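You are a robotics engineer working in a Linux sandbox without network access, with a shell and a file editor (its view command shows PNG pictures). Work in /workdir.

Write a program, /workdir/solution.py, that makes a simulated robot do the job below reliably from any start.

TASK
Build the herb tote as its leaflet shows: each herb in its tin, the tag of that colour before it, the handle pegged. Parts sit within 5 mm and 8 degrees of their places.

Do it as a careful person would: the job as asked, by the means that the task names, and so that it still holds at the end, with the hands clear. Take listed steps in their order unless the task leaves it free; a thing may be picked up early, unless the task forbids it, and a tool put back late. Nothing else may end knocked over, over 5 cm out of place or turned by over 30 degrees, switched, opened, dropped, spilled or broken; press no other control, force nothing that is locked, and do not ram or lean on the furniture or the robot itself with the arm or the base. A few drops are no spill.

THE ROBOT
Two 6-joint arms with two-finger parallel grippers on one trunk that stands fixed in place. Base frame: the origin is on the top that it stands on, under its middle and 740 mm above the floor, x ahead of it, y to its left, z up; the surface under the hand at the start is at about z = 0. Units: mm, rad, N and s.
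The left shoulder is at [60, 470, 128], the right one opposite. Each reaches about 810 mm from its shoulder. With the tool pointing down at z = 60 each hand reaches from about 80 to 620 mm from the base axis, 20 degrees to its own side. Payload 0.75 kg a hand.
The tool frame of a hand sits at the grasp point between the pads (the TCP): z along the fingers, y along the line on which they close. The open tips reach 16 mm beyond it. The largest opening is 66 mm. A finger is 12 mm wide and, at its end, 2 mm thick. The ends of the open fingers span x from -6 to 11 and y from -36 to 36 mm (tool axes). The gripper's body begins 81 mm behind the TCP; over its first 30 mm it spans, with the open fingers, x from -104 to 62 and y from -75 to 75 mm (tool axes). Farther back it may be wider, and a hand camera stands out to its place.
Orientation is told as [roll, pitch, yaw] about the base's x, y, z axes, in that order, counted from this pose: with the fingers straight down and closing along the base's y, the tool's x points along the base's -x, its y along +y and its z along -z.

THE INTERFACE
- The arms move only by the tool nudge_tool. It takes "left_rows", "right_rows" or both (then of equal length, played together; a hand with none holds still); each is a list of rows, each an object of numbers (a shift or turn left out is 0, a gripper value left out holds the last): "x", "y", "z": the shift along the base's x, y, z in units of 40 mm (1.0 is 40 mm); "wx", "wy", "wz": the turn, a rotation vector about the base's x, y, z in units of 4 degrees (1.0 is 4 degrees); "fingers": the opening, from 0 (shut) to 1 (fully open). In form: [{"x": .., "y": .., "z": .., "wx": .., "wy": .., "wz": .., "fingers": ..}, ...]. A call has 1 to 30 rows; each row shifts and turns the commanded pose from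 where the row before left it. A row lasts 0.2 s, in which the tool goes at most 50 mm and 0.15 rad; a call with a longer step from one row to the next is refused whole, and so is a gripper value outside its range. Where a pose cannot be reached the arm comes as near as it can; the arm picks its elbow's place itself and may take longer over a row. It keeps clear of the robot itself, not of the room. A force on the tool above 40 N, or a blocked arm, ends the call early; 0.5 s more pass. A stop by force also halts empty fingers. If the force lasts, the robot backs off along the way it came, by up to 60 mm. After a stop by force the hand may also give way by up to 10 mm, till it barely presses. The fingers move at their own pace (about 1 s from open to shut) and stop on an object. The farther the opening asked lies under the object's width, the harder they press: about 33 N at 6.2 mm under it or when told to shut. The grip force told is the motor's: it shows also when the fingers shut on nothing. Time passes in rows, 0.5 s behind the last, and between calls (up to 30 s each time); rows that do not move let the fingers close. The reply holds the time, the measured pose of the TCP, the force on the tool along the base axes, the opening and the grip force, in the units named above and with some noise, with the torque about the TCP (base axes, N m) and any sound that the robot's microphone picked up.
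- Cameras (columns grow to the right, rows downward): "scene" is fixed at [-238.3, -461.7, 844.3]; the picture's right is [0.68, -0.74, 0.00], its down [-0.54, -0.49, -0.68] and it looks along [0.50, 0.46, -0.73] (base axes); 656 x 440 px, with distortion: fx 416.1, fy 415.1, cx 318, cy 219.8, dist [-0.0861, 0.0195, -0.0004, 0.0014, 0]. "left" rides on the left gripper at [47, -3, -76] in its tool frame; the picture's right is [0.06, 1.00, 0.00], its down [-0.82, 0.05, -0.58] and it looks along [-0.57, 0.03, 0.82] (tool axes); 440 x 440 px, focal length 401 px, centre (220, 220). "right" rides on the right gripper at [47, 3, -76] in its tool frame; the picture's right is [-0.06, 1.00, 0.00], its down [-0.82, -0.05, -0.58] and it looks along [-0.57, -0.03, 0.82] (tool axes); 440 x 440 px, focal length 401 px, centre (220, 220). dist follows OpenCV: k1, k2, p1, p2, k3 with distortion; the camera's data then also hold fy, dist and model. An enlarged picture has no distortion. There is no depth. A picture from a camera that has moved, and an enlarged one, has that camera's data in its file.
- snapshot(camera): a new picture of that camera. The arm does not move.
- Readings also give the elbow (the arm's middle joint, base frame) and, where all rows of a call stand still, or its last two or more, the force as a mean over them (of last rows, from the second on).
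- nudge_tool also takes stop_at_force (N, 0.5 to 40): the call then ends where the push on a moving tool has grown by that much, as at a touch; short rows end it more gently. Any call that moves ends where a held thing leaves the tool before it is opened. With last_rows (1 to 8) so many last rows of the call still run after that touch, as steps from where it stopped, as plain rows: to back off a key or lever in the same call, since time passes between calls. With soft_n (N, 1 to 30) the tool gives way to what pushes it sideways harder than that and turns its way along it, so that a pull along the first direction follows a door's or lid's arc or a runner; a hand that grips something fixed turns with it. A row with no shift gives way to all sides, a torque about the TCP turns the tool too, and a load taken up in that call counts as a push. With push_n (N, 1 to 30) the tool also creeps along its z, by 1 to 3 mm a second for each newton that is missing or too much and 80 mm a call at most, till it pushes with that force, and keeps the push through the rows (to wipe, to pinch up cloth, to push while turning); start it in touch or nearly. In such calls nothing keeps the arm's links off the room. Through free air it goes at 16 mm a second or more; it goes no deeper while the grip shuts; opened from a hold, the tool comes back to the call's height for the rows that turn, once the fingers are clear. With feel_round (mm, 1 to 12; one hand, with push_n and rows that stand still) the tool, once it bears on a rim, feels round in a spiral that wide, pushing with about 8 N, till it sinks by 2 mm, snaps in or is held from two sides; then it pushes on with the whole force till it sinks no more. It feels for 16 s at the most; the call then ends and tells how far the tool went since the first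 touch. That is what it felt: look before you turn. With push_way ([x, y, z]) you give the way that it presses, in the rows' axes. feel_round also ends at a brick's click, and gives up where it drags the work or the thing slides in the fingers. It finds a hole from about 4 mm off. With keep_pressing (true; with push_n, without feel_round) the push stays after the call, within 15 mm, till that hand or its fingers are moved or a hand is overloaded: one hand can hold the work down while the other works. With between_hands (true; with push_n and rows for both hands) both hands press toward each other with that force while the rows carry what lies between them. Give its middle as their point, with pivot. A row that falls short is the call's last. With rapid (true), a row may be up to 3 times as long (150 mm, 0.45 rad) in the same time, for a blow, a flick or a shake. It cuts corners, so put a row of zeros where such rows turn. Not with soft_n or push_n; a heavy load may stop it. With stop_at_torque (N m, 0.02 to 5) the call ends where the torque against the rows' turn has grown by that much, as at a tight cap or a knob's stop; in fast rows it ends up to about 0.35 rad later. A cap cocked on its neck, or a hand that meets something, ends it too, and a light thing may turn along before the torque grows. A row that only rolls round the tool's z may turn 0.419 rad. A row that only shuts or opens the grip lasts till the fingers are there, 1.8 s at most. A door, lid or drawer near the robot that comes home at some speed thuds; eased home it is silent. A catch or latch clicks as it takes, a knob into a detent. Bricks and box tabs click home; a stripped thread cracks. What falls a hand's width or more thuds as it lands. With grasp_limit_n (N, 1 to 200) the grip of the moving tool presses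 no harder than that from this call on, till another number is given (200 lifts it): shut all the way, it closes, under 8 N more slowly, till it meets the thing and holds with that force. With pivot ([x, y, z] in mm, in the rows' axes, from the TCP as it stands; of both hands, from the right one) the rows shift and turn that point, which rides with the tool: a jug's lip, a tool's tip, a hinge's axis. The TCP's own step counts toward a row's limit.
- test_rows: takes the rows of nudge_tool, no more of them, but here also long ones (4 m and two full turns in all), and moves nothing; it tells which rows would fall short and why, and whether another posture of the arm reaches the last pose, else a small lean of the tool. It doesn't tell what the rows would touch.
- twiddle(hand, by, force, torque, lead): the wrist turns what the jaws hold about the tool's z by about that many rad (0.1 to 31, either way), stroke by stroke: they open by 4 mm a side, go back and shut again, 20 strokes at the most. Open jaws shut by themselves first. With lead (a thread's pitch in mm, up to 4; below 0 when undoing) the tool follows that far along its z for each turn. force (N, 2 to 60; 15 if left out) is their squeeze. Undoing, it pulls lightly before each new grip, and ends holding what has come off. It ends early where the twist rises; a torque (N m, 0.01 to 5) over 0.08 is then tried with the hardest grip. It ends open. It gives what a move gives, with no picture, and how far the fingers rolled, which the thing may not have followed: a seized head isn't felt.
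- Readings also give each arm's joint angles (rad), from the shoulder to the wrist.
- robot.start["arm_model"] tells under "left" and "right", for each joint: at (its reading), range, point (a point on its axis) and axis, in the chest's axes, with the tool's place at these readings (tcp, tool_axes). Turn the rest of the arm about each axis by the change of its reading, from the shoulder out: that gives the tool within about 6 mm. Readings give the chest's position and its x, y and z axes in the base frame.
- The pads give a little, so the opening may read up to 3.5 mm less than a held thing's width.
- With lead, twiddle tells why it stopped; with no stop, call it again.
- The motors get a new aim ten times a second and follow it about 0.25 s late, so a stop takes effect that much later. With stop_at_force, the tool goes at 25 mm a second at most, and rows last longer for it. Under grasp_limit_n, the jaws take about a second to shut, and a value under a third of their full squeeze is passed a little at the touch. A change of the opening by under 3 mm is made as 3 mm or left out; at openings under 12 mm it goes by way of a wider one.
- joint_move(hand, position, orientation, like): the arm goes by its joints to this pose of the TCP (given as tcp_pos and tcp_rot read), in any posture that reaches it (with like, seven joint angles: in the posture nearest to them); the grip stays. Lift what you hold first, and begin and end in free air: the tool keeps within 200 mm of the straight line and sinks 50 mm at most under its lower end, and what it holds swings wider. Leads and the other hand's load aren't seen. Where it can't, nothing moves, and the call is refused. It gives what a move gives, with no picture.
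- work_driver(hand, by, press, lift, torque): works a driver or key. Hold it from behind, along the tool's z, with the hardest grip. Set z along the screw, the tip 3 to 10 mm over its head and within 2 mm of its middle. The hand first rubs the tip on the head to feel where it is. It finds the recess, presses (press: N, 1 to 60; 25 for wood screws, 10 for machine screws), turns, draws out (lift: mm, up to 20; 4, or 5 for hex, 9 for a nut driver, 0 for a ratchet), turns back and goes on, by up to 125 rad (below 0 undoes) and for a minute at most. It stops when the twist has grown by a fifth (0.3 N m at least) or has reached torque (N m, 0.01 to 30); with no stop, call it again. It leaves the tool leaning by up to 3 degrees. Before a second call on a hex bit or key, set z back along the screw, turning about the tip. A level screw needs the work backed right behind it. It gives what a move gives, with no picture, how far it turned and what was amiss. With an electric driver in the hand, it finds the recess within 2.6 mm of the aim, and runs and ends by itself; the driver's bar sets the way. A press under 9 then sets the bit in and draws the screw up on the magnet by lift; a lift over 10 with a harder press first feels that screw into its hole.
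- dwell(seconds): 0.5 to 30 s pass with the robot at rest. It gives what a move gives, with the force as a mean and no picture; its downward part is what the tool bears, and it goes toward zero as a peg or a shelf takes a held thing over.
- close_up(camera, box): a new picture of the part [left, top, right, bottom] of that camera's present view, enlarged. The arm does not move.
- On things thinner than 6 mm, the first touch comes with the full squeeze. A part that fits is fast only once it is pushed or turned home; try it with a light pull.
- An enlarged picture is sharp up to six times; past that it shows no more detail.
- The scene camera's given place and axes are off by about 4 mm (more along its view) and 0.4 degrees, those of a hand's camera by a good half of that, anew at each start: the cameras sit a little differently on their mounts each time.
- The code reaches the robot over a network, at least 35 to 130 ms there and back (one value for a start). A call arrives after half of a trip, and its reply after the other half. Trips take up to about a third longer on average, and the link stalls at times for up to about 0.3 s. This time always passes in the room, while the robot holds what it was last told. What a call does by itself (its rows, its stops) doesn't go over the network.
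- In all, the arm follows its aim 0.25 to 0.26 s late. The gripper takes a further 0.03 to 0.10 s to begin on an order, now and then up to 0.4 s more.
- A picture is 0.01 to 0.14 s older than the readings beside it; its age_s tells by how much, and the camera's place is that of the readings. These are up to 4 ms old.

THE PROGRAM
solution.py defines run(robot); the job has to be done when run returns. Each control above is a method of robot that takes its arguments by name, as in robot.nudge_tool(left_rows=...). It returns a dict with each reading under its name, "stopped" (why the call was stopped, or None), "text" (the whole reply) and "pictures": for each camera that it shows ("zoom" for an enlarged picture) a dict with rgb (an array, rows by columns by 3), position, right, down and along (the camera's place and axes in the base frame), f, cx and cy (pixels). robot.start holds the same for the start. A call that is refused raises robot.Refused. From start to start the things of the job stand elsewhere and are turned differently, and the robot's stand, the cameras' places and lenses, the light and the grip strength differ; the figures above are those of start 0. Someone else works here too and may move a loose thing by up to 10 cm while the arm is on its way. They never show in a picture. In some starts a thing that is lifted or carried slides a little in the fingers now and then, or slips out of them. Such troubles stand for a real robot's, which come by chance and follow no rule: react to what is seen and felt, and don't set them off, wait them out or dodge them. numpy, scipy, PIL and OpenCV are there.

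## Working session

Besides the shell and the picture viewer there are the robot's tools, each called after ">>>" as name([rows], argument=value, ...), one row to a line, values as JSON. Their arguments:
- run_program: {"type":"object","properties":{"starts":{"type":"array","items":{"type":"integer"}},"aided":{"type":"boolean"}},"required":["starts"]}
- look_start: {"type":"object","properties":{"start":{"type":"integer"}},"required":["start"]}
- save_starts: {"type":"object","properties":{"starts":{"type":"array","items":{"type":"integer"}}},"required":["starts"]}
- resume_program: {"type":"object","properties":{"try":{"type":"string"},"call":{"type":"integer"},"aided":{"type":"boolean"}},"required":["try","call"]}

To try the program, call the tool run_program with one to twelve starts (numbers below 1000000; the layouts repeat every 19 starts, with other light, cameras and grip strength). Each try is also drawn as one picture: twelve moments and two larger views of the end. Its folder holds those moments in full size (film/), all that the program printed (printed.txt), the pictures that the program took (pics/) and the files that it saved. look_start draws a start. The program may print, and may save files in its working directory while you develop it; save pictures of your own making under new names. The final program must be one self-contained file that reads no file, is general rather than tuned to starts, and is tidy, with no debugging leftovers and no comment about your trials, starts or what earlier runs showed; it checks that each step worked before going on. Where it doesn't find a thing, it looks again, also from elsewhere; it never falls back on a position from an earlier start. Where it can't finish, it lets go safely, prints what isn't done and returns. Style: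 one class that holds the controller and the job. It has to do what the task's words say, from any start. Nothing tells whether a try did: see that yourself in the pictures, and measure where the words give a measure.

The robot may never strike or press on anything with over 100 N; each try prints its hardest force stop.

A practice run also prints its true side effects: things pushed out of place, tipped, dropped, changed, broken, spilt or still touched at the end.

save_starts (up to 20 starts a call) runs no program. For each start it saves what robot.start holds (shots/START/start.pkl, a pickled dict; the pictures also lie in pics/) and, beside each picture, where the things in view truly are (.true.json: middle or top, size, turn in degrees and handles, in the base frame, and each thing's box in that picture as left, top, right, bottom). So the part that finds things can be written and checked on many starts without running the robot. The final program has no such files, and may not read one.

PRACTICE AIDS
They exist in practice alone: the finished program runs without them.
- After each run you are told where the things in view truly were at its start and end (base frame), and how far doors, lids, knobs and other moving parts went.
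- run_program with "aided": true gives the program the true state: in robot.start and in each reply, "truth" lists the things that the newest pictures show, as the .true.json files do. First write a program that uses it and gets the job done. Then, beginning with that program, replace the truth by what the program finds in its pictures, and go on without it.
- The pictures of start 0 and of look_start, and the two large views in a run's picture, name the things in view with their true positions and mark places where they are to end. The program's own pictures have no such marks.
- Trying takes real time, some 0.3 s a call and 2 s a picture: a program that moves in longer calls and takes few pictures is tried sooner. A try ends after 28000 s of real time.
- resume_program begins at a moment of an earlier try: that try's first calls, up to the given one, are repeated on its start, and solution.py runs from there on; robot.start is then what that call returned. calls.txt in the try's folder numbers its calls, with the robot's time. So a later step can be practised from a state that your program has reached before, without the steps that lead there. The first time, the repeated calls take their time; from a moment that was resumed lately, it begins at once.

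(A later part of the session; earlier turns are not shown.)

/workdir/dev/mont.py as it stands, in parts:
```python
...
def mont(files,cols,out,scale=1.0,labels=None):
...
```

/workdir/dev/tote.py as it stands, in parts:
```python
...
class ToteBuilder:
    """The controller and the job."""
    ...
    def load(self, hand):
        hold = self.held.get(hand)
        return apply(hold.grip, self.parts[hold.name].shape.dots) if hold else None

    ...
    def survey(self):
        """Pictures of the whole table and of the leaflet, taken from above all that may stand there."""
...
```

```bash
cd /workdir; cat src/00_head.py src/10_solids.py src/20_arm.py
```

```text
"""Builds the herb tote with two arms, from camera pictures and joint readings.

Lengths are in mm and angles in rad. Poses are 4 x 4 matrices in the base frame.
"""
import itertools
from types import SimpleNamespace as Record

import cv2
import numpy as np
from scipy.sparse.csgraph import dijkstra
from scipy.spatial import ConvexHull
from scipy.spatial.transform import Rotation

HANDS = ("left", "right")
OTHER = {"left": "right", "right": "left"}
SIDE = {"left": 1.0, "right": -1.0}
X, Y, Z = np.eye(3)

SHOULDER = {hand: np.array([60.0, 470.0 * SIDE[hand], 128.0]) for hand in HANDS}
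UPPER_ARM, FOREARM, HAND_LENGTH = np.array([59.55, 0.0, 300.0]), 300.0, 199.8
JOINT_LOW = np.array([-2.6, -1.6, 0.42, -2.98, 0.16, -2.98])
JOINT_HIGH = np.array([2.6, 1.18, 2.85, 2.98, 2.15, 2.98])
FULL_OPENING, TIP = 66.0, 17.0
SWING = np.array([400, 400, 320, 110, 200, 50])  # about how many mm a radian of each joint moves the hand

# A soft joint rests SAG * load behind its aim, give or take PLAY + PLAY_GAIN * |load|.
SAG = np.array([0.0, -2.6, -2.4, -11.0, -7.0, 0.0]) * 1e-3
PLAY = np.array([2.3, 3.8, 4.5, 2.8, 3.0, 2.8]) * 1e-3
PLAY_GAIN = np.array([0.0, 1.4, 0.4, 0.0, 0.0, 0.0]) * 1e-3

REST = {hand: np.array([0.3 * SIDE[hand], -0.5, 1.6, 0.0, 1.7, 0.0]) for hand in HANDS}
# Where the left camera goes to survey its half of the table (x, y, z), and the spot that it faces (x, y).
SURVEY = np.array([(200, 560, 430, 480, 380), (230, 420, 430, 330, 650), (180, 330, 430, 430, 80),
                   (380, 100, 420, 380, 420), (330, 60, 430, 400, 20), (130, 60, 420, 140, 0),
                   (130, 220, 430, 130, 200), (300, 260, 450, 300, 260), (470, 300, 440, 600, 280),
                   (480, 470, 430, 620, 500), (420, 420, 450, 180, 340), (330, 480, 450, 330, 480),
                   (400, 660, 430, 470, 680), (170, 640, 430, 180, 640)], float)
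LEAFLET_ZONE, LEAFLET_FACING = np.array([590.0, 70.0, 130.0]), np.array([-0.866, 0.0, 0.5])


def unit(v):
    return v / np.maximum(np.linalg.norm(v, axis=-1, keepdims=True), 1e-12)


def skew(v):
    x, y, z = np.moveaxis(np.asarray(v, float), -1, 0)
    zero = np.zeros_like(x)
    return np.stack([zero, -z, y, z, zero, -x, -y, x, zero], -1).reshape(x.shape + (3, 3))


def spin(vector):
    """The rotation matrices of rotation vectors."""
    angle = np.maximum(np.linalg.norm(vector, axis=-1), 1e-12)[..., None, None]
    cross = skew(vector) / angle
    return np.eye(3) + np.sin(angle) * cross + (1 - np.cos(angle)) * cross @ cross


def about(axis, angle):
    return spin(np.multiply.outer(angle, axis))


def spin_of(rotation):
    return Rotation.from_matrix(rotation).as_rotvec()


def pose(position=(0, 0, 0), rotation=np.eye(3)):
    position = np.asarray(position, float)
    result = np.zeros(np.broadcast_shapes(position.shape[:-1], rotation.shape[:-2]) + (4, 4))
    result[..., :3, :3], result[..., :3, 3], result[..., 3, 3] = rotation, position, 1
    return result


def inverse(frame):
    back = np.swapaxes(frame[..., :3, :3], -1, -2)
    return pose(-(back @ frame[..., :3, 3:])[..., 0], back)


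def apply(frame, points):
    return points @ np.swapaxes(frame[..., :3, :3], -1, -2) + (
        frame[:3, 3] if frame.ndim == 2 else frame[..., None, :3, 3])


def moved(frame, step):
    """A pose shifted by step[:3] and turned about its own origin by step[3:], in base axes."""
    return pose(frame[..., :3, 3] + step[..., :3], spin(step[..., 3:]) @ frame[..., :3, :3])


def step_between(start, end):
    turn = spin_of(end[..., :3, :3] @ np.swapaxes(start[..., :3, :3], -1, -2))
    return np.concatenate([end[..., :3, 3] - start[..., :3, 3], turn], -1)


# -------------------------------------------------------------------- solids

def box(x, y, z):
    return np.array(list(itertools.product(x, y, z)), float)


def ring(radius, z, sides=12):
    angle = np.arange(sides) * 2 * np.pi / sides
    return np.stack([radius * np.cos(angle), radius * np.sin(angle), np.full(sides, float(z))], 1)


def drum(radius, low, high, top=None):
    return np.vstack([ring(radius, low), ring(radius if top is None else top, high)])


def convex(points):
    """A convex solid: its corners, its planes (padded to one count) and the ends of its edges."""
    hull = ConvexHull(points)
    _, first, face = np.unique(hull.equations.round(2) + 0.0, axis=0, return_index=True, return_inverse=True)
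    ridges = [np.delete(hull.simplices[a], k) for a, beside in enumerate(hull.neighbors)
              for k, b in enumerate(beside) if a < b and face[a] != face[b]]
    return Record(corners=points[hull.vertices], planes=np.resize(hull.equations[first], (max(14, len(first)), 4)),
                  ridges=points[np.array(ridges)])


def dots_on(solids, spacing):
    """Points along the edges of solids."""
    dots = [np.linspace(a, b, int(np.linalg.norm(b - a) / spacing) + 2)
            for solid in solids for a, b in solid.ridges]
    return np.unique(np.vstack(dots).round(2), axis=0)


def balls_in(corners, cell):
    """Balls (x, y, z, radius) that fill a box."""
    low, size = corners.min(0), np.ptp(corners, axis=0)
    count = np.ceil(size / cell).astype(int)
    centres = low + (box(*map(range, count)) + 0.5) * size / count
    return np.c_[centres, np.full(len(centres), 0.43 * np.linalg.norm(size / count))]


def gather(placed):
    """Arrays for quick tests, from (owner, pose, solid) entries."""
    planes, low, high = [], [], []
    for _, frame, solid in placed:
        normals, corners = solid.planes[:, :3] @ frame[:3, :3].T, apply(frame, solid.corners)
        planes.append(np.c_[normals, solid.planes[:, 3] - normals @ frame[:3, 3]])
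        low.append(corners.min(0))
        high.append(corners.max(0))
    return Record(owners=[entry[0] for entry in placed], planes=np.array(planes, np.float32).reshape(-1, 14, 4),
                  low=np.reshape(low, (-1, 3)), high=np.reshape(high, (-1, 3)))


def gaps(world, points, radii, enough=25.0):
    """For each set of balls, its least distance from the solids of a world, up to `enough`."""
    result = np.full(points.shape[:-1], enough, np.float32)
    flat, least = np.ascontiguousarray(points.reshape(-1, 3).T, np.float32), result.reshape(-1)
    radii = np.broadcast_to(radii, result.shape).reshape(-1).astype(np.float32)
    low, high = flat - (radii + enough), flat + (radii + enough)
    for k in np.flatnonzero(((world.low < high.max(1)) & (world.high > low.min(1))).all(1)):
        near = np.flatnonzero(low[2] < world.high[k, 2])
        for axis in (1, 0):
            near = near[(low[axis, near] < world.high[k, axis]) & (high[axis, near] > world.low[k, axis])]
        if len(near):
            sides = np.maximum(world.planes[k, :, :3] @ flat[:, near] + world.planes[k, :, 3:], -99)
            outside = np.maximum(world.low[k, :, None] - flat[:, near], flat[:, near] - world.high[k, :, None])
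            bounds = np.linalg.norm(np.maximum(outside, 0), axis=0)
            distance = np.maximum(sides.max(0), np.where(bounds > 0, bounds, -99))
            least[near] = np.minimum(least[near], distance - radii[near])
    return result.min(-1)


def hidden(world, eye, points, slack=0.0):
    """Which points a solid hides from the eye."""
    result = np.zeros(len(points), bool)
    rays = (eye - points).astype(np.float32)
    middle, radius = (world.low + world.high) / 2, np.linalg.norm(world.high - world.low, axis=1) / 2 + slack
    along = np.clip((middle - eye) @ unit(-rays).T, 0, np.linalg.norm(rays, axis=1))
    miss = ((middle - eye) ** 2).sum(1)[:, None] - 2 * along * ((middle - eye) @ unit(-rays).T) + along ** 2
    for k, close in enumerate(miss < radius[:, None] ** 2):
        near = np.flatnonzero(close & ~result)
        if len(near):
            normals = world.planes[k, :, :3]
            depth, rate = normals @ points[near].T + world.planes[k, :, 3:] - slack, normals @ rays[near].T
            cross = -depth / np.where(np.abs(rate) < 1e-6, 1e-6, rate)
            enter = np.where(rate <= -1e-6, cross, 0).max(0)
            leave = np.where(rate > -1e-6, cross, 1).min(0)
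            result[near] = np.maximum(enter, 0) < np.minimum(leave, 1)
    return result


# -------------------------------------------------------------------- the robot's shape

def finger_piece(*sections):
    """A stretch of the finger on the +y side of the shut gripper, from (z, x range, y range) cuts."""
    return convex(np.vstack([box(x, y, (z,)) for z, x, y in sections]))


FINGER_CUTS = ((TIP, (-1, 8), (0, 1.8)), (0, (-9, 13), (1.5, 9.5)), (-30, (-22, 20), (4, 24.5)),
               (-45, (-27, 28), (5.5, 28)), (-68, (-21, 21), (7.5, 28)))
FINGER = [finger_piece(a, b) for a, b in zip(FINGER_CUTS, FINGER_CUTS[1:])]
FINGER_DOTS = dots_on(FINGER, 7.0)
# Boxes of the arm: index of the link frame, corners, size of the balls that stand for the box.
ARM_BOXES = ((1, box((-22, 22), (-50, 50), (-25, 75)), 60), (1, box((-17, 17), (-22, 22), (75, 270)), 50),
             (1, box((-22, 85), (-50, 50), (265, 328)), 60), (2, box((-24, 24), (-52, 52), (-25, 80)), 55),
             (2, box((-20, 20), (-24, 24), (80, 215)), 48), (3, box((-26, 26), (-36, 36), (-90, 22)), 40),
             (4, box((-30, 30), (-33, 33), (0, 75)), 40), (5, box((-40, 16), (-22, 22), (-132, -96)), 30),
             (5, box((-22, 22), (-75, 75), (-96, -68)), 22), (5, box((22, 63), (-12, 12), (-98, -72)), 21),
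             (5, box((-112, -62), (-22, 22), (-135, -90)), 26), (5, box((-62, -40), (-16, 16), (-132, -112)), 32))
ARM_SOLIDS = [(link, convex(corners)) for link, corners, _ in ARM_BOXES]
ARM_BALLS = [(link, balls_in(corners, cell)) for link, corners, cell in ARM_BOXES]
HAND_BALLS = np.vstack([balls for link, balls in ARM_BALLS if link == 5])
FOOT = [convex(drum(106, 0, 22)), convex(drum(68, 22, 82)), convex(drum(60, 82, 150)),
        convex(box((-205, -60), (-48, 48), (0, 72)))]
TRUNK = [convex(drum(47, 0, 50)), convex(drum(40, 50, 115)),
         convex(np.vstack([ring(27, 90), ring(28, 580) - 160 * X])), convex(box((-190, -60), (-60, 60), (580, 760)))]
TABLE = convex(box((-400, 900), (-1200, 1200), (-200, 0)))
WALL = convex(box((725, 900), (-1200, 1200), (0, 1200)))

class ToteBuilder:
    """The controller and the job."""

    def __init__(self, robot):
        self.robot = robot
        self.random = np.random.default_rng(0)
        self.offset = {hand: np.zeros(6) for hand in HANDS}
        self.read, self.width, self.aim = {}, {}, {}
        self.take_readings(robot.start)
        self.way = {hand: np.zeros(6) for hand in HANDS}
        for hand in HANDS:
            self.aim[hand] = self.read[hand] + self.lead(hand, self.read[hand], np.zeros(6))
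        self.parts, self.held, self.keep_out = {}, {}, []
        self.given_mount = {"scene": np.eye(4)}
        for hand in HANDS:
            self.given_mount[hand] = inverse(self.tool(hand)) @ self.given_pose(robot.start["pictures"][hand])
        self.mount = dict(self.given_mount)
        self.lens = {camera: robot.start["pictures"][camera] for camera in self.mount}

    # ---------------------------------------------------------------- kinematics

    @staticmethod
    def links(hand, q):
        """The frames of turret, upper arm, forearm, wrist fork, wrist and tool."""
        shifts = (SHOULDER[hand], 0 * Z, UPPER_ARM, FOREARM * Z, 0 * Z, HAND_LENGTH * Z)
        frames = []
        for index, (shift, axis) in enumerate(zip(shifts, (Z, Y, Y, Z, Y, Z))):
            joint = pose(shift, about(axis, q[..., index]))
            frames.append(frames[-1] @ joint if frames else joint)
        return frames

    def tool(self, hand, q=None):
        return self.links(hand, self.joints(hand) if q is None else q)[-1]

    def joints(self, hand):
        return self.read[hand] + self.offset[hand]

    @staticmethod
    def solve(hand, tool):
        """The joint angles for tool poses; a pose beyond reach gives a stretched arm."""
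        wrist = tool[..., :3, 3] - HAND_LENGTH * tool[..., :3, 2] - SHOULDER[hand]
        upper, crook = np.linalg.norm(UPPER_ARM), np.arctan2(UPPER_ARM[0], UPPER_ARM[2])
        cosine = ((wrist ** 2).sum(-1) - upper ** 2 - FOREARM ** 2) / (2 * upper * FOREARM)
        bend = np.arccos(np.clip(cosine, -1, 1))
        turret = np.arctan2(wrist[..., 1], wrist[..., 0])
        lean = np.arctan2(np.hypot(wrist[..., 0], wrist[..., 1]), wrist[..., 2])
        lean = lean - np.arctan2(FOREARM * np.sin(bend), upper + FOREARM * np.cos(bend))
        rest = about(Y, -lean - bend) @ about(Z, -turret) @ tool[..., :3, :3]
        return np.stack([turret, lean - crook, bend + crook,
                         np.arctan2(rest[..., 1, 2], rest[..., 0, 2]),
                         np.arccos(np.clip(rest[..., 2, 2], -1, 1)),
                         np.arctan2(rest[..., 2, 1], -rest[..., 2, 0])], -1)

    def leeway(self, hand, q):
        """How far the joints are from their nearest limit; negative beyond it."""
        read = q - self.offset[hand]
        return np.minimum(read - JOINT_LOW, JOINT_HIGH - read).min(-1)

    def jacobian(self, hand, q, point):
        frames = self.links(hand, q)
        axes = np.array([frame[:3, k] for frame, k in zip(frames, (2, 1, 1, 2, 1, 2))])
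        origins = np.array([frame[:3, 3] for frame in frames])
        return np.hstack([np.cross(axes, point - origins), axes]).T

    def lead(self, hand, q, way):
        """By how much the aim has to lead the joints while they move that way."""
        frames = self.links(hand, q)
        elbow, wrist, tool = frames[2][..., :3, 3], frames[3][..., :3, 3], frames[5]
        masses = ((0.8, 0.3 * SHOULDER[hand] + 0.7 * elbow, 1), (0.32, 0.67 * elbow + 0.33 * wrist, 2),
                  (0.41, 0.2 * elbow + 0.8 * wrist, 3),
                  (0.9, wrist + 85 * tool[..., :3, 2] - 12 * tool[..., :3, 0], 5))
        load = np.zeros(q.shape)
        for joint, (frame, k) in enumerate(zip(frames, (2, 1, 1, 2, 1, 2))):
            moment = sum(mass * (at - frame[..., :3, 3]) for mass, at, last in masses if last >= joint)
            load[..., joint] = 9.81e-3 * (moment[..., 0] * frame[..., 1, k] - moment[..., 1] * frame[..., 0, k])
        return SAG * load + way * (PLAY + PLAY_GAIN * np.abs(load))

    # ---------------------------------------------------------------- motion

    def call(self, name, **arguments):
        reply = getattr(self.robot, name)(**arguments)
        if "left_tcp_pos" in reply:
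            self.take_readings(reply)
        return reply

    def take_readings(self, reply):
        for hand in HANDS:
            turn = Rotation.from_euler("xyz", reply[hand + "_tcp_rot"]).as_matrix() @ np.diag([-1, 1, -1])
            self.read[hand] = self.solve(hand, pose(reply[hand + "_tcp_pos"], turn))
            self.width[hand] = reply[hand + "_gripper_width"]

    def send(self, hand, aims, opening=None, **options):
        """Plays a list of joint aims as rows. Tells whether all of them ran."""
        start = self.aim[hand]
        chain = [start]
        for aim in aims:
            step = step_between(*self.tool(hand, np.array([chain[-1], aim])))
            count = int(max(np.linalg.norm(step[:3]) / 46, np.linalg.norm(step[3:]) / 0.14)) + 1
            chain += list(np.linspace(chain[-1], aim, count + 1)[1:])
        tools = self.tool(hand, np.array(chain))
        steps = step_between(tools[:-1], tools[1:]) / np.repeat([40, np.radians(4)], 3)
        rows = [dict(zip(("x", "y", "z", "wx", "wy", "wz"), step.tolist())) for step in steps]
        if opening is not None:
            rows[0]["fingers"] = float(np.clip(opening / FULL_OPENING, 0, 1))
        for first in range(0, len(rows), 30):
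            reply = self.call("nudge_tool", **{hand + "_rows": rows[first:first + 30]}, **options)
            if reply["stopped"] or "reach" in reply["text"]:
                self.aim[hand] = self.read[hand].copy()
                return False
        self.aim[hand] = chain[-1]
        return True

    def follow(self, hand, path, pace=36.0, opening=None, learn=0.6, **options):
        """Moves along joint waypoints, at most `pace` mm a row, making up for sag and friction."""
        points = np.vstack([self.joints(hand), path])
        steps = np.diff(points, axis=0)
        lengths = np.abs(steps) @ SWING
        lengths = np.maximum(lengths, 260 * np.abs(steps).max(1))
        marks = np.r_[0, np.cumsum(lengths + 1e-9)]
        count = int(np.ceil(marks[-1] / pace * 1.2))
        share = np.arange(1, count + 1) / count
        along = marks[-1] * (share - 0.06 * np.sin(2 * np.pi * share))
        wanted = np.stack([np.interp(along, marks, points[:, j]) for j in range(6)], 1) - self.offset[hand]
        leads = [self.lead(hand, wanted, way) for way in (-1, 1)]
        at, aim, way, driven, aims = self.read[hand], self.aim[hand], self.way[hand], np.zeros(6, bool), []
        for q, down, up in zip(wanted, *leads):
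            moving = np.abs(q - at) > 1.5e-4
            way, at = np.where(moving, np.sign(q - at), way), np.where(moving, q, at)
            aim, driven = np.where(moving, q + np.where(way > 0, up, down), aim), driven | moving
            aims.append(aim)
        if not self.send(hand, aims + aims[-1:], opening, **options):
            return False
        self.way[hand] = way
        now = self.read[hand]
        self.aim[hand] = aim + learn * driven * (now + self.lead(hand, now, way) - aim)
        return True

    def settle(self, hand, goal, point=None, lever=60.0, within=0.6, tries=6, loose=Z):
        """Closes in on a tool pose, moving only those joints that are worth their friction."""
        point = goal[:3, 3] if point is None else point
        at_point = inverse(goal) @ pose(point)
        weight = np.diag(np.repeat([1.0, lever], 3))
        weight[:3, :3] -= 0.65 * np.outer(loose, loose)
        for attempt in range(tries + 1):
            q = self.joints(hand)
            error = weight @ step_between(self.tool(hand) @ at_point, pose(point))
            if np.linalg.norm(error) < within or attempt == tries:
                break
            jacobian = weight @ self.jacobian(hand, q, point)
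            reach = np.linalg.norm(jacobian, axis=0)
            best, change = error @ error, None
            for chosen in map(np.array, itertools.product((False, True), repeat=6)):
                used = jacobian * chosen
                step = np.linalg.solve(used.T @ used + np.eye(6), used.T @ error)
                doubt = chosen * reach * np.where(step * self.way[hand] > 0, 1.0e-3, 1.4e-3)
                cost = np.sum((used @ step - error) ** 2) + doubt @ doubt
                if cost < best - 1e-9:
                    best, change = cost, step
            if change is None or not self.follow(hand, [q + change]):
                break
        return np.linalg.norm(error)

    def line(self, hand, start, end, spacing=8.0):
        """Joint waypoints along the straight way between two tool poses."""
        step = step_between(start, end)
        count = int(max(np.linalg.norm(step[:3]), 150 * np.linalg.norm(step[3:])) / spacing) + 1
        return self.solve(hand, moved(start, np.arange(1, count + 1)[:, None] / count * step))
```

```bash
cd /workdir; cat src/25_world.py src/30_camera.py src/35_survey.py; cat solution.py; cat dev/build.py dev/mont.py dev/rect.py
```

```text
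    # ---------------------------------------------------------------- the world as solids

    def arm_solids(self, hand, q=None, opening=None):
        frames = self.links(hand, self.joints(hand) if q is None else q)
        half = (self.width[hand] if opening is None else opening) / 2
        placed = [(hand, frames[link], solid) for link, solid in ARM_SOLIDS]
        for side in (1, -1):
            finger = frames[5] @ pose(side * half * Y, np.diag([1, side, 1]))
            placed += [(hand, finger, solid) for solid in FINGER]
        return placed

    @staticmethod
    def fixed_solids():
        return ([("trunk", np.eye(4), solid) for solid in TRUNK]
                + [("foot", pose(SHOULDER[hand] * [1, 1, 0]), solid) for hand in HANDS for solid in FOOT])

    def part_solids(self, without=()):
        return [(name, self.where(name), solid) for name, part in self.parts.items()
                if name not in without for solid in part.shape.solids]

    def where(self, name):
        for hand, hold in self.held.items():
            if hold.name == name:
                return self.tool(hand) @ hold.grip
        return self.parts[name].pose

    def obstacles(self, hand, without=(), other_arm=True):
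        """All that this arm has to keep clear of, apart from what it holds."""
        without = list(without) + ([self.held[hand].name] if hand in self.held else [])
        room = [("room", np.eye(4), solid) for solid in [TABLE, WALL] + self.keep_out]
        return gather(self.part_solids(without) + self.fixed_solids() + room
                      + (self.arm_solids(OTHER[hand]) if other_arm else []))

    @staticmethod
    def hand_balls(opening, load=None):
        """The gripper, and the dots of what it carries, as balls in the tool's frame."""
        fingers = FINGER_DOTS + opening / 2 * Y
        dots = np.vstack([fingers, fingers * [1, -1, 1]] + ([] if load is None else [load]))
        return np.vstack([np.c_[dots, np.zeros(len(dots))], HAND_BALLS + [0, 0, 0, 2]])

    def load(self, hand):
        hold = self.held.get(hand)
        return apply(hold.grip, self.parts[hold.name].shape.dots) if hold else None

    def clearance(self, hand, q, world, balls, enough=25.0):
        """The least gap of the arm, at each set of joint angles, to the world and to itself."""
        frames = self.links(hand, np.atleast_2d(q))
        near = apply(frames[5], balls[:, :3])
        arm = [(apply(frames[link], part[:, :3]), part[:, 3] + 4) for link, part in ARM_BALLS[2:] if link < 5]
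        points = np.concatenate([near] + [at for at, _ in arm], 1)
        gap = gaps(world, points, np.concatenate([balls[:, 3]] + [radius for _, radius in arm]), enough)
        for link, length, radius in ((1, 300, 42), (2, 235, 30)):
            local = apply(inverse(frames[link]), near)
            local[..., 2] -= np.clip(local[..., 2], 0, length)
            gap = np.minimum(gap, (np.linalg.norm(local, axis=-1) - balls[:, 3]).min(1) - radius + 15)
        return gap

    def route(self, hand, goal, start=None, world=None, balls=None, margin=18.0):
        """Joint waypoints to a goal through free air, or None."""
        start = self.joints(hand) if start is None else start
        world = self.obstacles(hand) if world is None else world
        balls = self.hand_balls(self.width[hand], self.load(hand)) if balls is None else balls
        reach = SWING + 0.6 * max(0.0, np.linalg.norm(balls[:, :3], axis=1).max() - 150)
        ends = np.array([start, goal])
        at_ends = self.clearance(hand, ends, world, balls)

        def free(a, b):
            q = np.linspace(a, b, int(np.abs(b - a) @ reach / 16) + 3)[1:-1]
            needed = np.minimum(margin, (at_ends - 1 + 0.1 * np.abs(q[:, None] - ends) @ reach).min(1))
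            return all((self.clearance(hand, q[k::4], world, balls) > needed[k::4]).all()
                       for k in (2, 0, 1, 3) if len(q) > k)

        if free(start, goal):
            return [goal]
        nodes = ends
        for spread in (0.5, 1.0, 1.6):
            fresh = start + self.random.choice([0, 0, 0.25, 0.5, 0.75, 1, 1], (60, 1)) * (goal - start)
            fresh += spread * (self.random.normal(size=(60, 6)) * [0.15, 0.25, 0.25, 0.4, 0.35, 0.5] - [0, 0.4, 0, 0, 0, 0])
            tools = self.tool(hand, ends)
            backs = [pose(rise * Z) @ tools @ pose(-back * Z) for rise, back in ((70, 0), (0, 70), (150, 0), (100, 80))]
            fresh = np.vstack([fresh, self.solve(hand, np.vstack([pose(20 * spread * Z) @ t for t in backs]))])
            fresh = fresh[self.leeway(hand, fresh) > 0.02]
            nodes = np.vstack([nodes, fresh[self.clearance(hand, fresh, world, balls) > margin]])
            cost = np.linalg.norm((nodes[:, None] - nodes) * reach, axis=-1) + 30
            cost[0, 1], passed = np.inf, set()
            for _ in range(45):
                before = dijkstra(cost, indices=0,
                                  return_predecessors=True)[1]
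                chain = [1]
                while chain[0] > 0:
                    chain.insert(0, before[chain[0]])
                if chain[0] < 0:
                    break
                for a, b in zip(chain, chain[1:]):
                    if (a, b) not in passed and not free(nodes[a], nodes[b]):
                        cost[a, b] = cost[b, a] = np.inf
                        break
                    passed.add((a, b))
                else:
                    return list(nodes[chain[1:]])
        return None

    def travel(self, hand, goal, opening=None):
        """Goes to a set of joint angles through free air. Tells whether it got there."""
        path = self.route(hand, goal)
        return path is not None and self.follow(hand, path, opening=opening)

    # ---------------------------------------------------------------- cameras

    @staticmethod
    def given_pose(picture):
        axes = np.array([picture["right"], picture["down"], picture["along"]], float).T
        return pose(picture["position"], Rotation.from_matrix(axes).as_matrix())

    def place_view(self, view):
        """Works out where the camera truly was."""
        if view.camera in HANDS:
            view.tool = self.tool(view.camera, view.read[view.camera] + self.offset[view.camera])
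            view.pose = view.tool @ self.mount[view.camera]
        else:
            view.pose = view.given @ self.mount["scene"]

    def look(self, camera, window=None):
        """A picture without distortion: all that the camera sees, or an enlarged window of it."""
        height, width = self.lens[camera]["rgb"].shape[:2]
        window = [0, 0, width, height] if window is None else [int(round(edge)) for edge in window]
        picture = self.call("close_up", camera=camera, box=window)["pictures"]["zoom"]
        given = self.given_pose(picture)
        if camera in HANDS:
            self.read[camera] = self.solve(camera, given @ inverse(self.given_mount[camera]))
        view = Record(camera=camera, rgb=np.ascontiguousarray(picture["rgb"], np.uint8), focal=picture["f"],
                      centre=np.array([picture["cx"], picture["cy"]]) - 0.5, given=given,
                      read=dict(self.read), width=dict(self.width))
        self.place_view(view)
        return view

    def present(self, camera):
        """The camera as it stands now, without a picture."""
        lens = self.lens[camera]
        view = Record(camera=camera, focal=lens["f"], centre=np.array([lens["cx"], lens["cy"]]) - 0.5,
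                      given=self.given_pose(lens), read=dict(self.read), width=dict(self.width))
        self.place_view(view)
        return view

    def look_at(self, camera, points, border=1.08):
        """An enlarged picture round some points, or None where the camera can't have them in view."""
        size = np.array(self.lens[camera]["rgb"].shape[1::-1], float)
        pixels = self.project(self.present(camera), points)
        if ((pixels > 0) & (pixels < size)).all(1).mean() < 0.2:
            return None
        low, high = np.clip(pixels.min(0), 0, size), np.clip(pixels.max(0), 0, size)
        half = size / 2 * np.clip(((high - low) / size).max() * border, 1 / 6, 1)
        middle = np.clip((low + high) / 2, half, size - half)
        return self.look(camera, np.r_[middle - half, middle + half])

    @staticmethod
    def project(view, points):
        local = (points - view.pose[:3, 3]) @ view.pose[:3, :3]
        return local[..., :2] / np.maximum(local[..., 2:], 1.0) * view.focal + view.centre

    @staticmethod
    def rays(view, pixels):
        return np.c_[(pixels - view.centre) / view.focal, np.ones(len(pixels))] @ view.pose[:3, :3].T

    def aiming(self, hand, eyes, targets, rolls):
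        """Joint angles that put the hand's camera at the eyes, facing the targets."""
        along = unit(np.asarray(targets, float) - eyes)
        outward = unit((eyes - SHOULDER[hand]) * [1, 1, 0])
        right = unit(np.cross(-outward - Z, along))
        axes = np.stack([right, np.cross(along, right), along], -1) @ about(Z, rolls)
        return self.solve(hand, pose(eyes, axes) @ inverse(self.mount[hand]))

    # ---------------------------------------------------------------- first look and calibration

    def rest(self, hand):
        return self.travel(hand, REST[hand])

    def survey(self):
        """Pictures of the whole table and of the leaflet, taken from above all that may stand there."""
        for hand in HANDS:
            raised = self.joints(hand) + np.outer(np.arange(0.1, 0.7, 0.05), [0, -1, 0.1, 0, 0.4, 0])
            high = self.tool(hand, raised)[:, 2, 3] > 335
            self.follow(hand, [raised[high.argmax() if high.any() else -1]], opening=FULL_OPENING)
        self.keep_out = [convex(box((370, 900), (-1200, 1200), (0, 285))),
                         convex(box((-100, 900), (-1200, 1200), (0, 175)))]
        for hand in HANDS:
            self.rest(hand)
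        table, leaflet = [], []
        for hand in HANDS:
            world, balls = self.obstacles(hand), self.hand_balls(FULL_OPENING)
            for spot in SURVEY * [1, SIDE[hand], 1, 1, SIDE[hand]]:
                q = self.aiming(hand, spot[:3], np.r_[spot[3:], 0], np.radians(np.arange(-180, 180, 10)))
                q = q[(self.leeway(hand, q) > 0.03) & (self.clearance(hand, q, world, balls) > 15)]
                if len(q) and self.travel(hand, q[np.argmin(np.abs(q - self.joints(hand)) @ SWING)]):
                    table.append(self.look(hand))
            for q in self.leaflet_postures(hand, world, balls):
                if self.travel(hand, q):
                    leaflet.append(self.look(hand, (45, 45, 395, 395)))
            self.rest(hand)
        self.keep_out = []
        return table, leaflet

    def leaflet_postures(self, hand, world, balls, count=10):
        """Postures, as unlike as can be, in which the hand's camera faces the leaflet."""
        eyes = self.random.uniform((100, -450, 280), (560, 500, 620), (9000, 3))
        away = np.linalg.norm(eyes - LEAFLET_ZONE, axis=1)
        eyes = eyes[(away > 330) & (away < 560) & (unit(eyes - LEAFLET_ZONE) @ LEAFLET_FACING > 0.68)]
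        q = self.aiming(hand, eyes, LEAFLET_ZONE, self.random.uniform(-np.pi, np.pi, len(eyes)))
        q = q[self.leeway(hand, q) > 0.08][:500]
        q = q[self.clearance(hand, q, world, balls) > 20]
        chosen = [q[0]]
        while len(chosen) <= count:
            distance = np.linalg.norm((q[:, None] - chosen) * [1.5, 1.5, 1.2, 1, 1.2, 0.6], axis=-1)
            chosen.append(q[distance.min(1).argmax()])
        chosen, tour = chosen[1:], [self.joints(hand)]
        while chosen:
            tour.append(chosen.pop(np.argmin(np.abs(chosen - tour[-1]) @ SWING)))
        return tour[1:]

    def scene_pictures(self):
        """The table as the fixed camera sees it, in enlarged windows."""
        patch = box((-165, 165), (-125, 125), (0, 60))
        views = [self.look_at("scene", patch + (x, y, 0)) for x in (190, 520) for y in range(-400, 700, 250)]
        return [view for view in views if view]

import sys; sys.path.insert(0,'/workdir/dev')
from tote import *
import pickle,time
class T(ToteBuilder):
    def call(s,name,**k):
        r=super().call(name,**k)
        if r.get('stopped'): print(name,r['stopped'],[l for l in r['text'].split('\n') if not l.startswith(('left','right','chest','time'))])
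        return r
    def travel(s,h,q,**k):
        ok=super().travel(h,q,**k); e=np.linalg.norm(step_between(s.tool(h),s.tool(h,q))[:3])
        if not ok or e>15: print('travel',h,ok,round(e,1),q.round(2))
        return ok
def run(robot):
    s=T(robot); t=time.time()
    table,leaf=s.survey()
    scene=s.scene_pictures(); leaf.append(s.look_at('scene',LEAFLET_ZONE+box((-80,80),(-260,300),(-130,130))))
    pickle.dump((robot.start,table,leaf,scene),open('survey.pkl','wb'))
    print(len(table),len(leaf),len(scene),'real',round(time.time()-t),'cpu',round(time.process_time()))
import glob,sys
src=''.join(open(f).read() for f in sorted(glob.glob('/workdir/src/*.py')))
open('/workdir/dev/tote.py','w').write(src)
if len(sys.argv)>1: open('/workdir/solution.py','w').write(src)
import cv2,sys,numpy as np
def mont(files,cols,out,scale=1.0,labels=None):
    ims=[cv2.imread(f) if isinstance(f,str) else f for f in files]
    h=max(i.shape[0] for i in ims); w=max(i.shape[1] for i in ims)
    rows=(len(ims)+cols-1)//cols
    M=np.zeros((rows*h,cols*w,3),np.uint8)
    for k,i in enumerate(ims):
        i=i.copy()
        lab=labels[k] if labels else (files[k].split('/')[-1] if isinstance(files[k],str) else str(k))
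        cv2.putText(i,lab,(4,14),cv2.FONT_HERSHEY_SIMPLEX,0.45,(0,255,255),1)
        M[k//cols*h:k//cols*h+i.shape[0],k%cols*w:k%cols*w+i.shape[1]]=i
    if scale!=1: M=cv2.resize(M,None,fx=scale,fy=scale,interpolation=cv2.INTER_AREA if scale<1 else cv2.INTER_CUBIC)
    cv2.imwrite(out,M)
if __name__=='__main__':
    mont(sys.argv[4:],int(sys.argv[2]),sys.argv[1],float(sys.argv[3]))
import sys; sys.path.insert(0,'/workdir/dev')
from base import *
def rect(cams,o,ex,ey,u0,u1,v0,v1,s,grid=10,gamma=1):
    U,V=np.meshgrid(u0+np.arange(int((u1-u0)*s))/s,v1-np.arange(int((v1-v0)*s))/s)
    X=np.array(o,float)+U[...,None]*np.array(ex,float)+V[...,None]*np.array(ey,float)
    out=np.zeros(U.shape+(3,),np.uint8)
    for c in cams:
        uv=c.proj(X).astype(np.float32); H,W=c.rgb.shape[:2]
        m=(uv[...,0]>1)&(uv[...,0]<W-2)&(uv[...,1]>1)&(uv[...,1]<H-2)
        out[m]=cv2.remap(c.rgb,uv[...,0]-.5,uv[...,1]-.5,cv2.INTER_CUBIC)[m]
    out=(255*(out[...,::-1]/255)**gamma).astype(np.uint8); g=out.copy()
    for u in np.arange(np.ceil(u0/grid)*grid,u1,grid):
        x=int(round((u-u0)*s)); cv2.line(g,(x,0),(x,len(g)),(255,255,0),1)
    for v in np.arange(np.ceil(v0/grid)*grid,v1,grid):
        y=int(round((v1-v)*s)); cv2.line(g,(0,y),(g.shape[1],y),(255,255,0),1)
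    out=cv2.addWeighted(out,.7,g,.3,0); k=1 if grid*s>=28 else 2
    for u in np.arange(np.ceil(u0/grid/k)*grid*k,u1,grid*k): cv2.putText(out,'%g'%u,(int((u-u0)*s)-8,len(g)-3),0,.35,(0,255,255))
    for v in np.arange(np.ceil(v0/grid/k)*grid*k,v1,grid*k): cv2.putText(out,'%g'%v,(0,int((v1-v)*s)+4),0,.35,(0,255,255))
    return out
CAL={'left':[-0.96,0.39,-0.51,3.21,-0.83,0.36,-2.01,1.97,2.42,0.1,-0.13,0.36],'right':[-0.01,-0.01,0.16,0.58,-2.77,1.65,-0.37,0.43,0.74,-0.2,0.13,1.65]}
def truepose(r,h,cam=False):
    y=np.array(CAL[h]); pm=np.array(r[h+'_tcp_pos']);Rm=rot_of(r[h+'_tcp_rot'])
    p,R=fk(h,ik(h,pm,Rm)+np.radians(y[:6]))
    if cam: p=p+R@y[6:9]
    return p,R@rv(np.radians(y[9:12])),pm,Rm
def cams(run):
    L=pickle.load(open(f'/workdir/runs/{run}/log.pkl','rb')); out=[]
    for e in L[1:]:
        for k,d in e[2].get('pictures',{}).items():
            c=Cam(d); h=e[1]['camera']; c.r=e[2] if 'left_tcp_pos' in e[2] else last
            if h!='scene':
                p,R,pm,Rm=truepose(c.r,h,True); dR=R@Rm.T; c.p=p+dR@(c.p-pm); c.R=dR@c.R
            out.append(c)
        if 'left_tcp_pos' in e[2]: last=e[2]
    import glob
    names=sorted(glob.glob(f'/workdir/runs/{run}/pics/*.png'))[3:]
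    return {int(n.split('/')[-1][:3]):c for n,c in zip(names,out)}
def hcat(ims):
    h=max(i.shape[0] for i in ims); return np.hstack([np.pad(i,((0,h-i.shape[0]),(0,4),(0,0))) for i in ims])
def vcat(ims):
    w=max(i.shape[1] for i in ims); return np.vstack([np.pad(i,((0,4),(0,w-i.shape[1]),(0,0))) for i in ims])
```

View /workdir/start0/pics/000_scene.png

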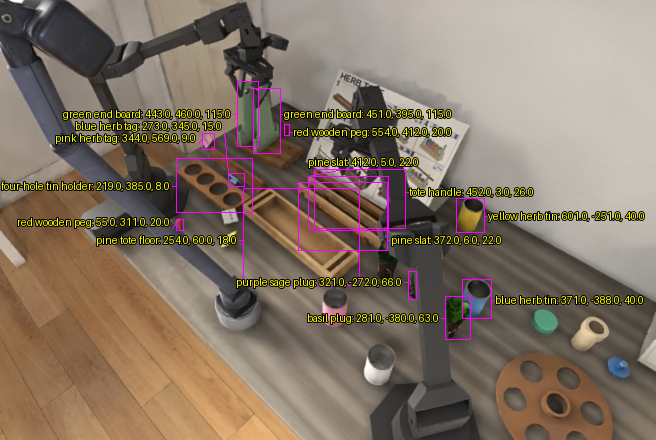

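```bash
cd /workdir; cat > dev/ds.py <<'EOF'
import sys,glob,pickle,json,time; sys.path.insert(0,'/workdir/dev')
from tote import *
from mont import mont
DS={int(d.split('start')[1].split('/')[0]):d for d in sorted(glob.glob('/workdir/runs/01[1-3]_start*/survey.pkl'))}
FULL=[5,21,22,23,27,28]+list(range(29,40))+[44]
class R0:
    def __init__(s,start): s.start=start
def get(n):
    start,table,leaf,scene=pickle.load(open(DS[n],'rb'))
    s=ToteBuilder(R0(start)); return s,table,leaf,scene
def truth(n):
    T={}
    for f in glob.glob(f'/workdir/shots/{n%19}/pics/*.true.json'):
        for t in json.load(open(f))['things']: T[t['name']]=t
    return T
def bgr(v): return np.ascontiguousarray(v.rgb[...,::-1])
EOF
python3 dev/build.py; python3 - <<'EOF'
import sys; sys.path.insert(0,'/workdir/dev')
from ds import *
s,table,leaf,scene=get(5)
print(len(table),table[0].rgb.shape,leaf[0].rgb.shape,scene[0].rgb.shape,table[0].focal,leaf[0].focal)
mont([bgr(v) for v in leaf],7,'view/a.png',0.42)
print(truth(5))
EOF
```

```text
26 (440, 440, 3) (440, 440, 3) (444, 656, 3) 401.1 504.3
{'pine tote floor': {'name': 'pine tote floor', 'centre': [299.0, 104.0, 18.0], 'size': [340.0, 100.0, 36.0], 'yaw': -93.0, 'tilt': 0, 'foot_top_z': [0.0, 36.0]}, 'four-hole tin holder': {'name': 'four-hole tin holder', 'centre': [269.0, 435.0, 8.0], 'size': [263.0, 82.0, 16.0], 'yaw': -90.0, 'tilt': 0, 'foot_top_z': [0.0, 16.0]}, 'green end board': {'name': 'green end board', 'centre': [469.0, 445.0, 115.0], 'size': [12.0, 112.0, 220.0], 'yaw': -90.0, 'tilt': 0, 'foot_top_z': [5.0, 225.0], 'box': [227, 81, 291, 345]}, 'pine slat': {'name': 'pine slat', 'centre': [443.0, 100.0, 22.0], 'size': [344.0, 8.0, 34.0], 'yaw': -94.0, 'tilt': 0, 'foot_top_z': [5.0, 39.0], 'box': [0, 112, 37, 138]}, 'pink herb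 tag': {'name': 'pink herb tag', 'centre': [319.0, 579.0, 10.0], 'size': [44.0, 16.0, 38.0], 'yaw': 147.0, 'tilt': 82, 'foot_top_z': [-1.0, 20.0]}, 'chive plug': {'name': 'chive plug', 'centre': [366.0, -320.0, 74.0], 'size': [44.0, 44.0, 148.0], 'yaw': -147.0, 'tilt': 0, 'foot_top_z': [0.0, 148.0]}, 'basil plug': {'name': 'basil plug', 'centre': [73.0, -60.0, 63.0], 'size': [48.0, 48.0, 126.0], 'yaw': -94.0, 'tilt': 0, 'foot_top_z': [0.0, 126.0]}, 'blue herb tin': {'name': 'blue herb tin', 'centre': [244.0, -135.0, 40.0], 'size': [54.0, 54.0, 80.0], 'yaw': -50.0, 'tilt': 0, 'foot_top_z': [0.0, 80.0]}, 'tote handle': {'name': 'tote handle', 'centre': [483.0, 97.0, 26.0], 'size': [368.0, 18.0, 14.0], 'yaw': -94.0, 'tilt': 0, 'foot_top_z': [19.0, 33.0]}, 'blue herb tag': {'name': 'blue herb tag', 'centre': [200.0, 327.0, 8.0], 'size': [44.0, 16.0, 38.0], 'yaw': -103.0, 'tilt': 90, 'foot_top_z': [0.0, 16.0]}, 'red wooden peg': {'name': 'red wooden peg', 'centre': [493.0, 314.0, 20.0], 'size': [14.0, 14.0, 40.0], 'yaw': 168.0, 'tilt': 0, 'foot_top_z': [0.0, 40.0], 'box': [82, 153, 97, 181]}, 'purple sage plug': {'name': 'purple sage plug', 'centre': [521.0, -186.0, 66.0], 'size': [46.0, 46.0, 132.0], 'yaw': -43.0, 'tilt': 0, 'foot_top_z': [0.0, 132.0]}, 'yellow herb tin': {'name': 'yellow herb tin', 'centre': [107.0, -166.0, 40.0], 'size': [54.0, 54.0, 80.0], 'yaw': -180.0, 'tilt': 0, 'foot_top_z': [0.0, 80.0]}}
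```

View /workdir/view/a.png

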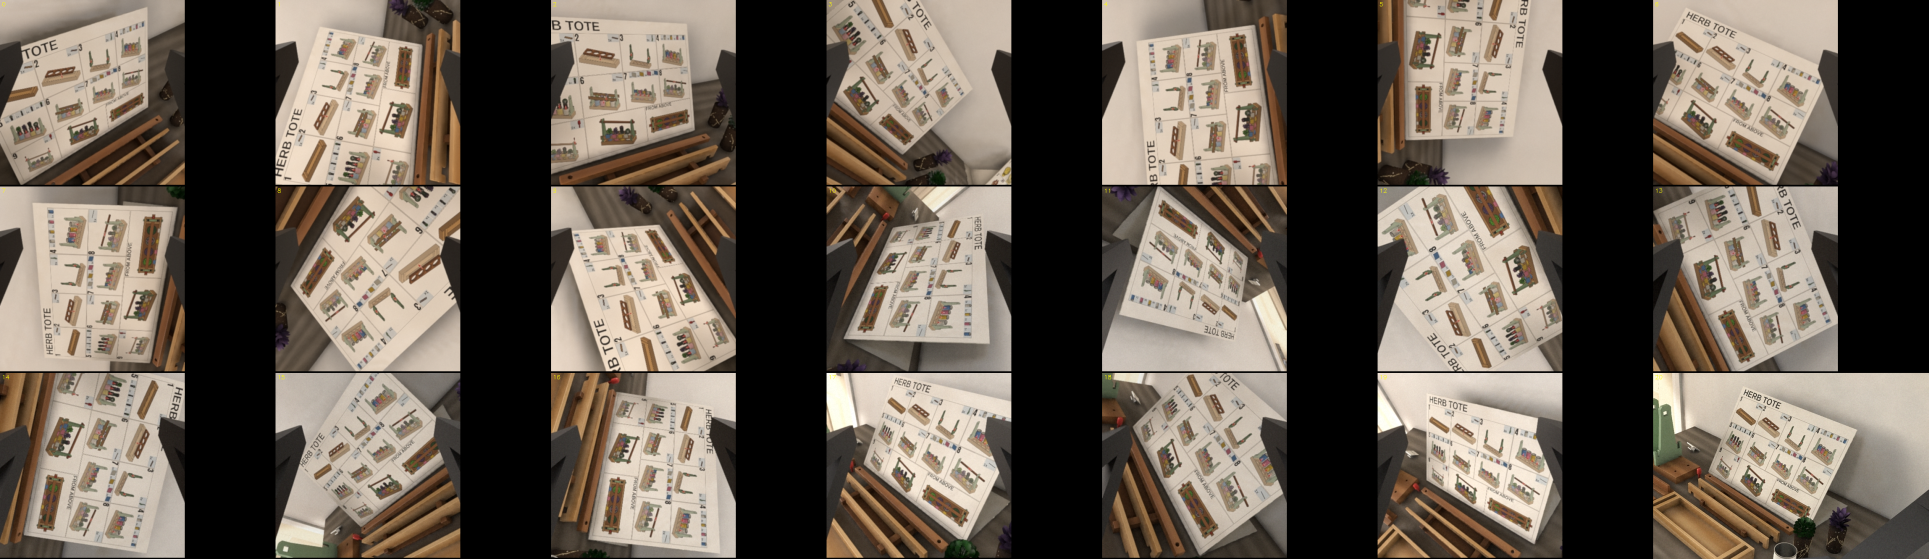

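```bash
cd /workdir; cat > dev/cal0.py <<'EOF'
from ds import *
from scipy.optimize import least_squares
def matches(s,views):
    sift,matcher=cv2.SIFT_create(900),cv2.BFMatcher()
    found=[sift.detectAndCompute(cv2.cvtColor(v.rgb,cv2.COLOR_RGB2GRAY),None) for v in views]
    pairs=[]
    for a,b in itertools.combinations(range(len(views)),2):
        good=[m for m,n in matcher.knnMatch(found[a][1],found[b][1],k=2) if m.distance<0.75*n.distance]
        if len(good)<25: continue
        first=np.array([found[a][0][m.queryIdx].pt for m in good]); second=np.array([found[b][0][m.trainIdx].pt for m in good])
        H,keep=cv2.findHomography(first,second,cv2.RANSAC,1.2)
        keep=np.flatnonzero(keep)
        if len(keep)>=20:
            keep=s.random.permutation(keep)[:60]
            pairs.append((a,b,first[keep]-.25,second[keep]-.25))
    return pairs
if __name__=='__main__':
  for n in FULL:
    s,table,leaf,scene=get(n); t=time.time()
    P=matches(s,leaf); pickle.dump(P,open(f'/tmp/m{n}.pkl','wb'))
    cnt=np.zeros(len(leaf),int)
    for a,b,_,_ in P: cnt[a]+=1;cnt[b]+=1
    print(n,len(P),cnt,round(time.time()-t,1))
EOF
cd dev; python3 cal0.py
```

```text
5 208 [18 20 20 20 20 20 20 20 20 20 19 20 20 20 20 20 20 20 20 19 20] 2.2
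21 208 [20 20 20 20 20 20 20 20 18 20 19 20 19 20 20 20 20 20 20 20 20] 3.3
22 210 [20 20 20 20 20 20 20 20 20 20 20 20 20 20 20 20 20 20 20 20 20] 2.2
23 205 [17 20 20 20 20 20 20 20 20 19 17 19 20 20 20 20 20 20 20 19 19] 3.1
27 208 [19 20 20 20 20 20 20 20 20 19 20 18 20 20 20 20 20 20 20 20 20] 2.7
28 204 [17 20 20 20 20 20 20 20 19 18 19 20 20 20 20 20 20 20 17 18 20] 2.5
29 210 [20 20 20 20 20 20 20 20 20 20 20 20 20 20 20 20 20 20 20 20 20] 2.8
30 210 [20 20 20 20 20 20 20 20 20 20 20 20 20 20 20 20 20 20 20 20 20] 3.2
31 208 [19 20 20 20 20 20 20 20 20 19 20 20 20 20 20 20 20 20 20 20 18] 3.7
32 208 [18 20 20 20 20 20 20 20 20 20 19 19 20 20 20 20 20 20 20 20 20] 2.7
33 207 [18 20 20 20 20 20 20 20 20 19 18 19 20 20 20 20 20 20 20 20 20] 2.9
34 203 [17 20 20 20 20 20 20 20 19 17 17 18 20 20 20 20 20 20 20 18 20] 3.0
35 199 [16 20 20 20 20 20 20 20 20 16 17 17 20 20 20 20 20 20 20 17 15] 3.4
36 210 [20 20 20 20 20 20 20 20 20 20 20 20 20 20 20 20 20 20 20 20 20] 2.5
37 208 [20 20 20 20 20 20 20 20 20 18 19 19 20 20 20 20 20 20 20 20 20] 2.4
38 203 [17 20 20 20 20 20 20 20 19 17 18 18 20 20 20 20 20 20 20 17 20] 2.9
39 203 [16 20 20 20 20 20 20 20 20 17 18 18 20 20 20 20 20 20 20 18 19] 3.4
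44 208 [19 20 20 20 20 20 20 20 20 19 20 20 20 20 20 20 20 20 20 20 18] 2.6
```

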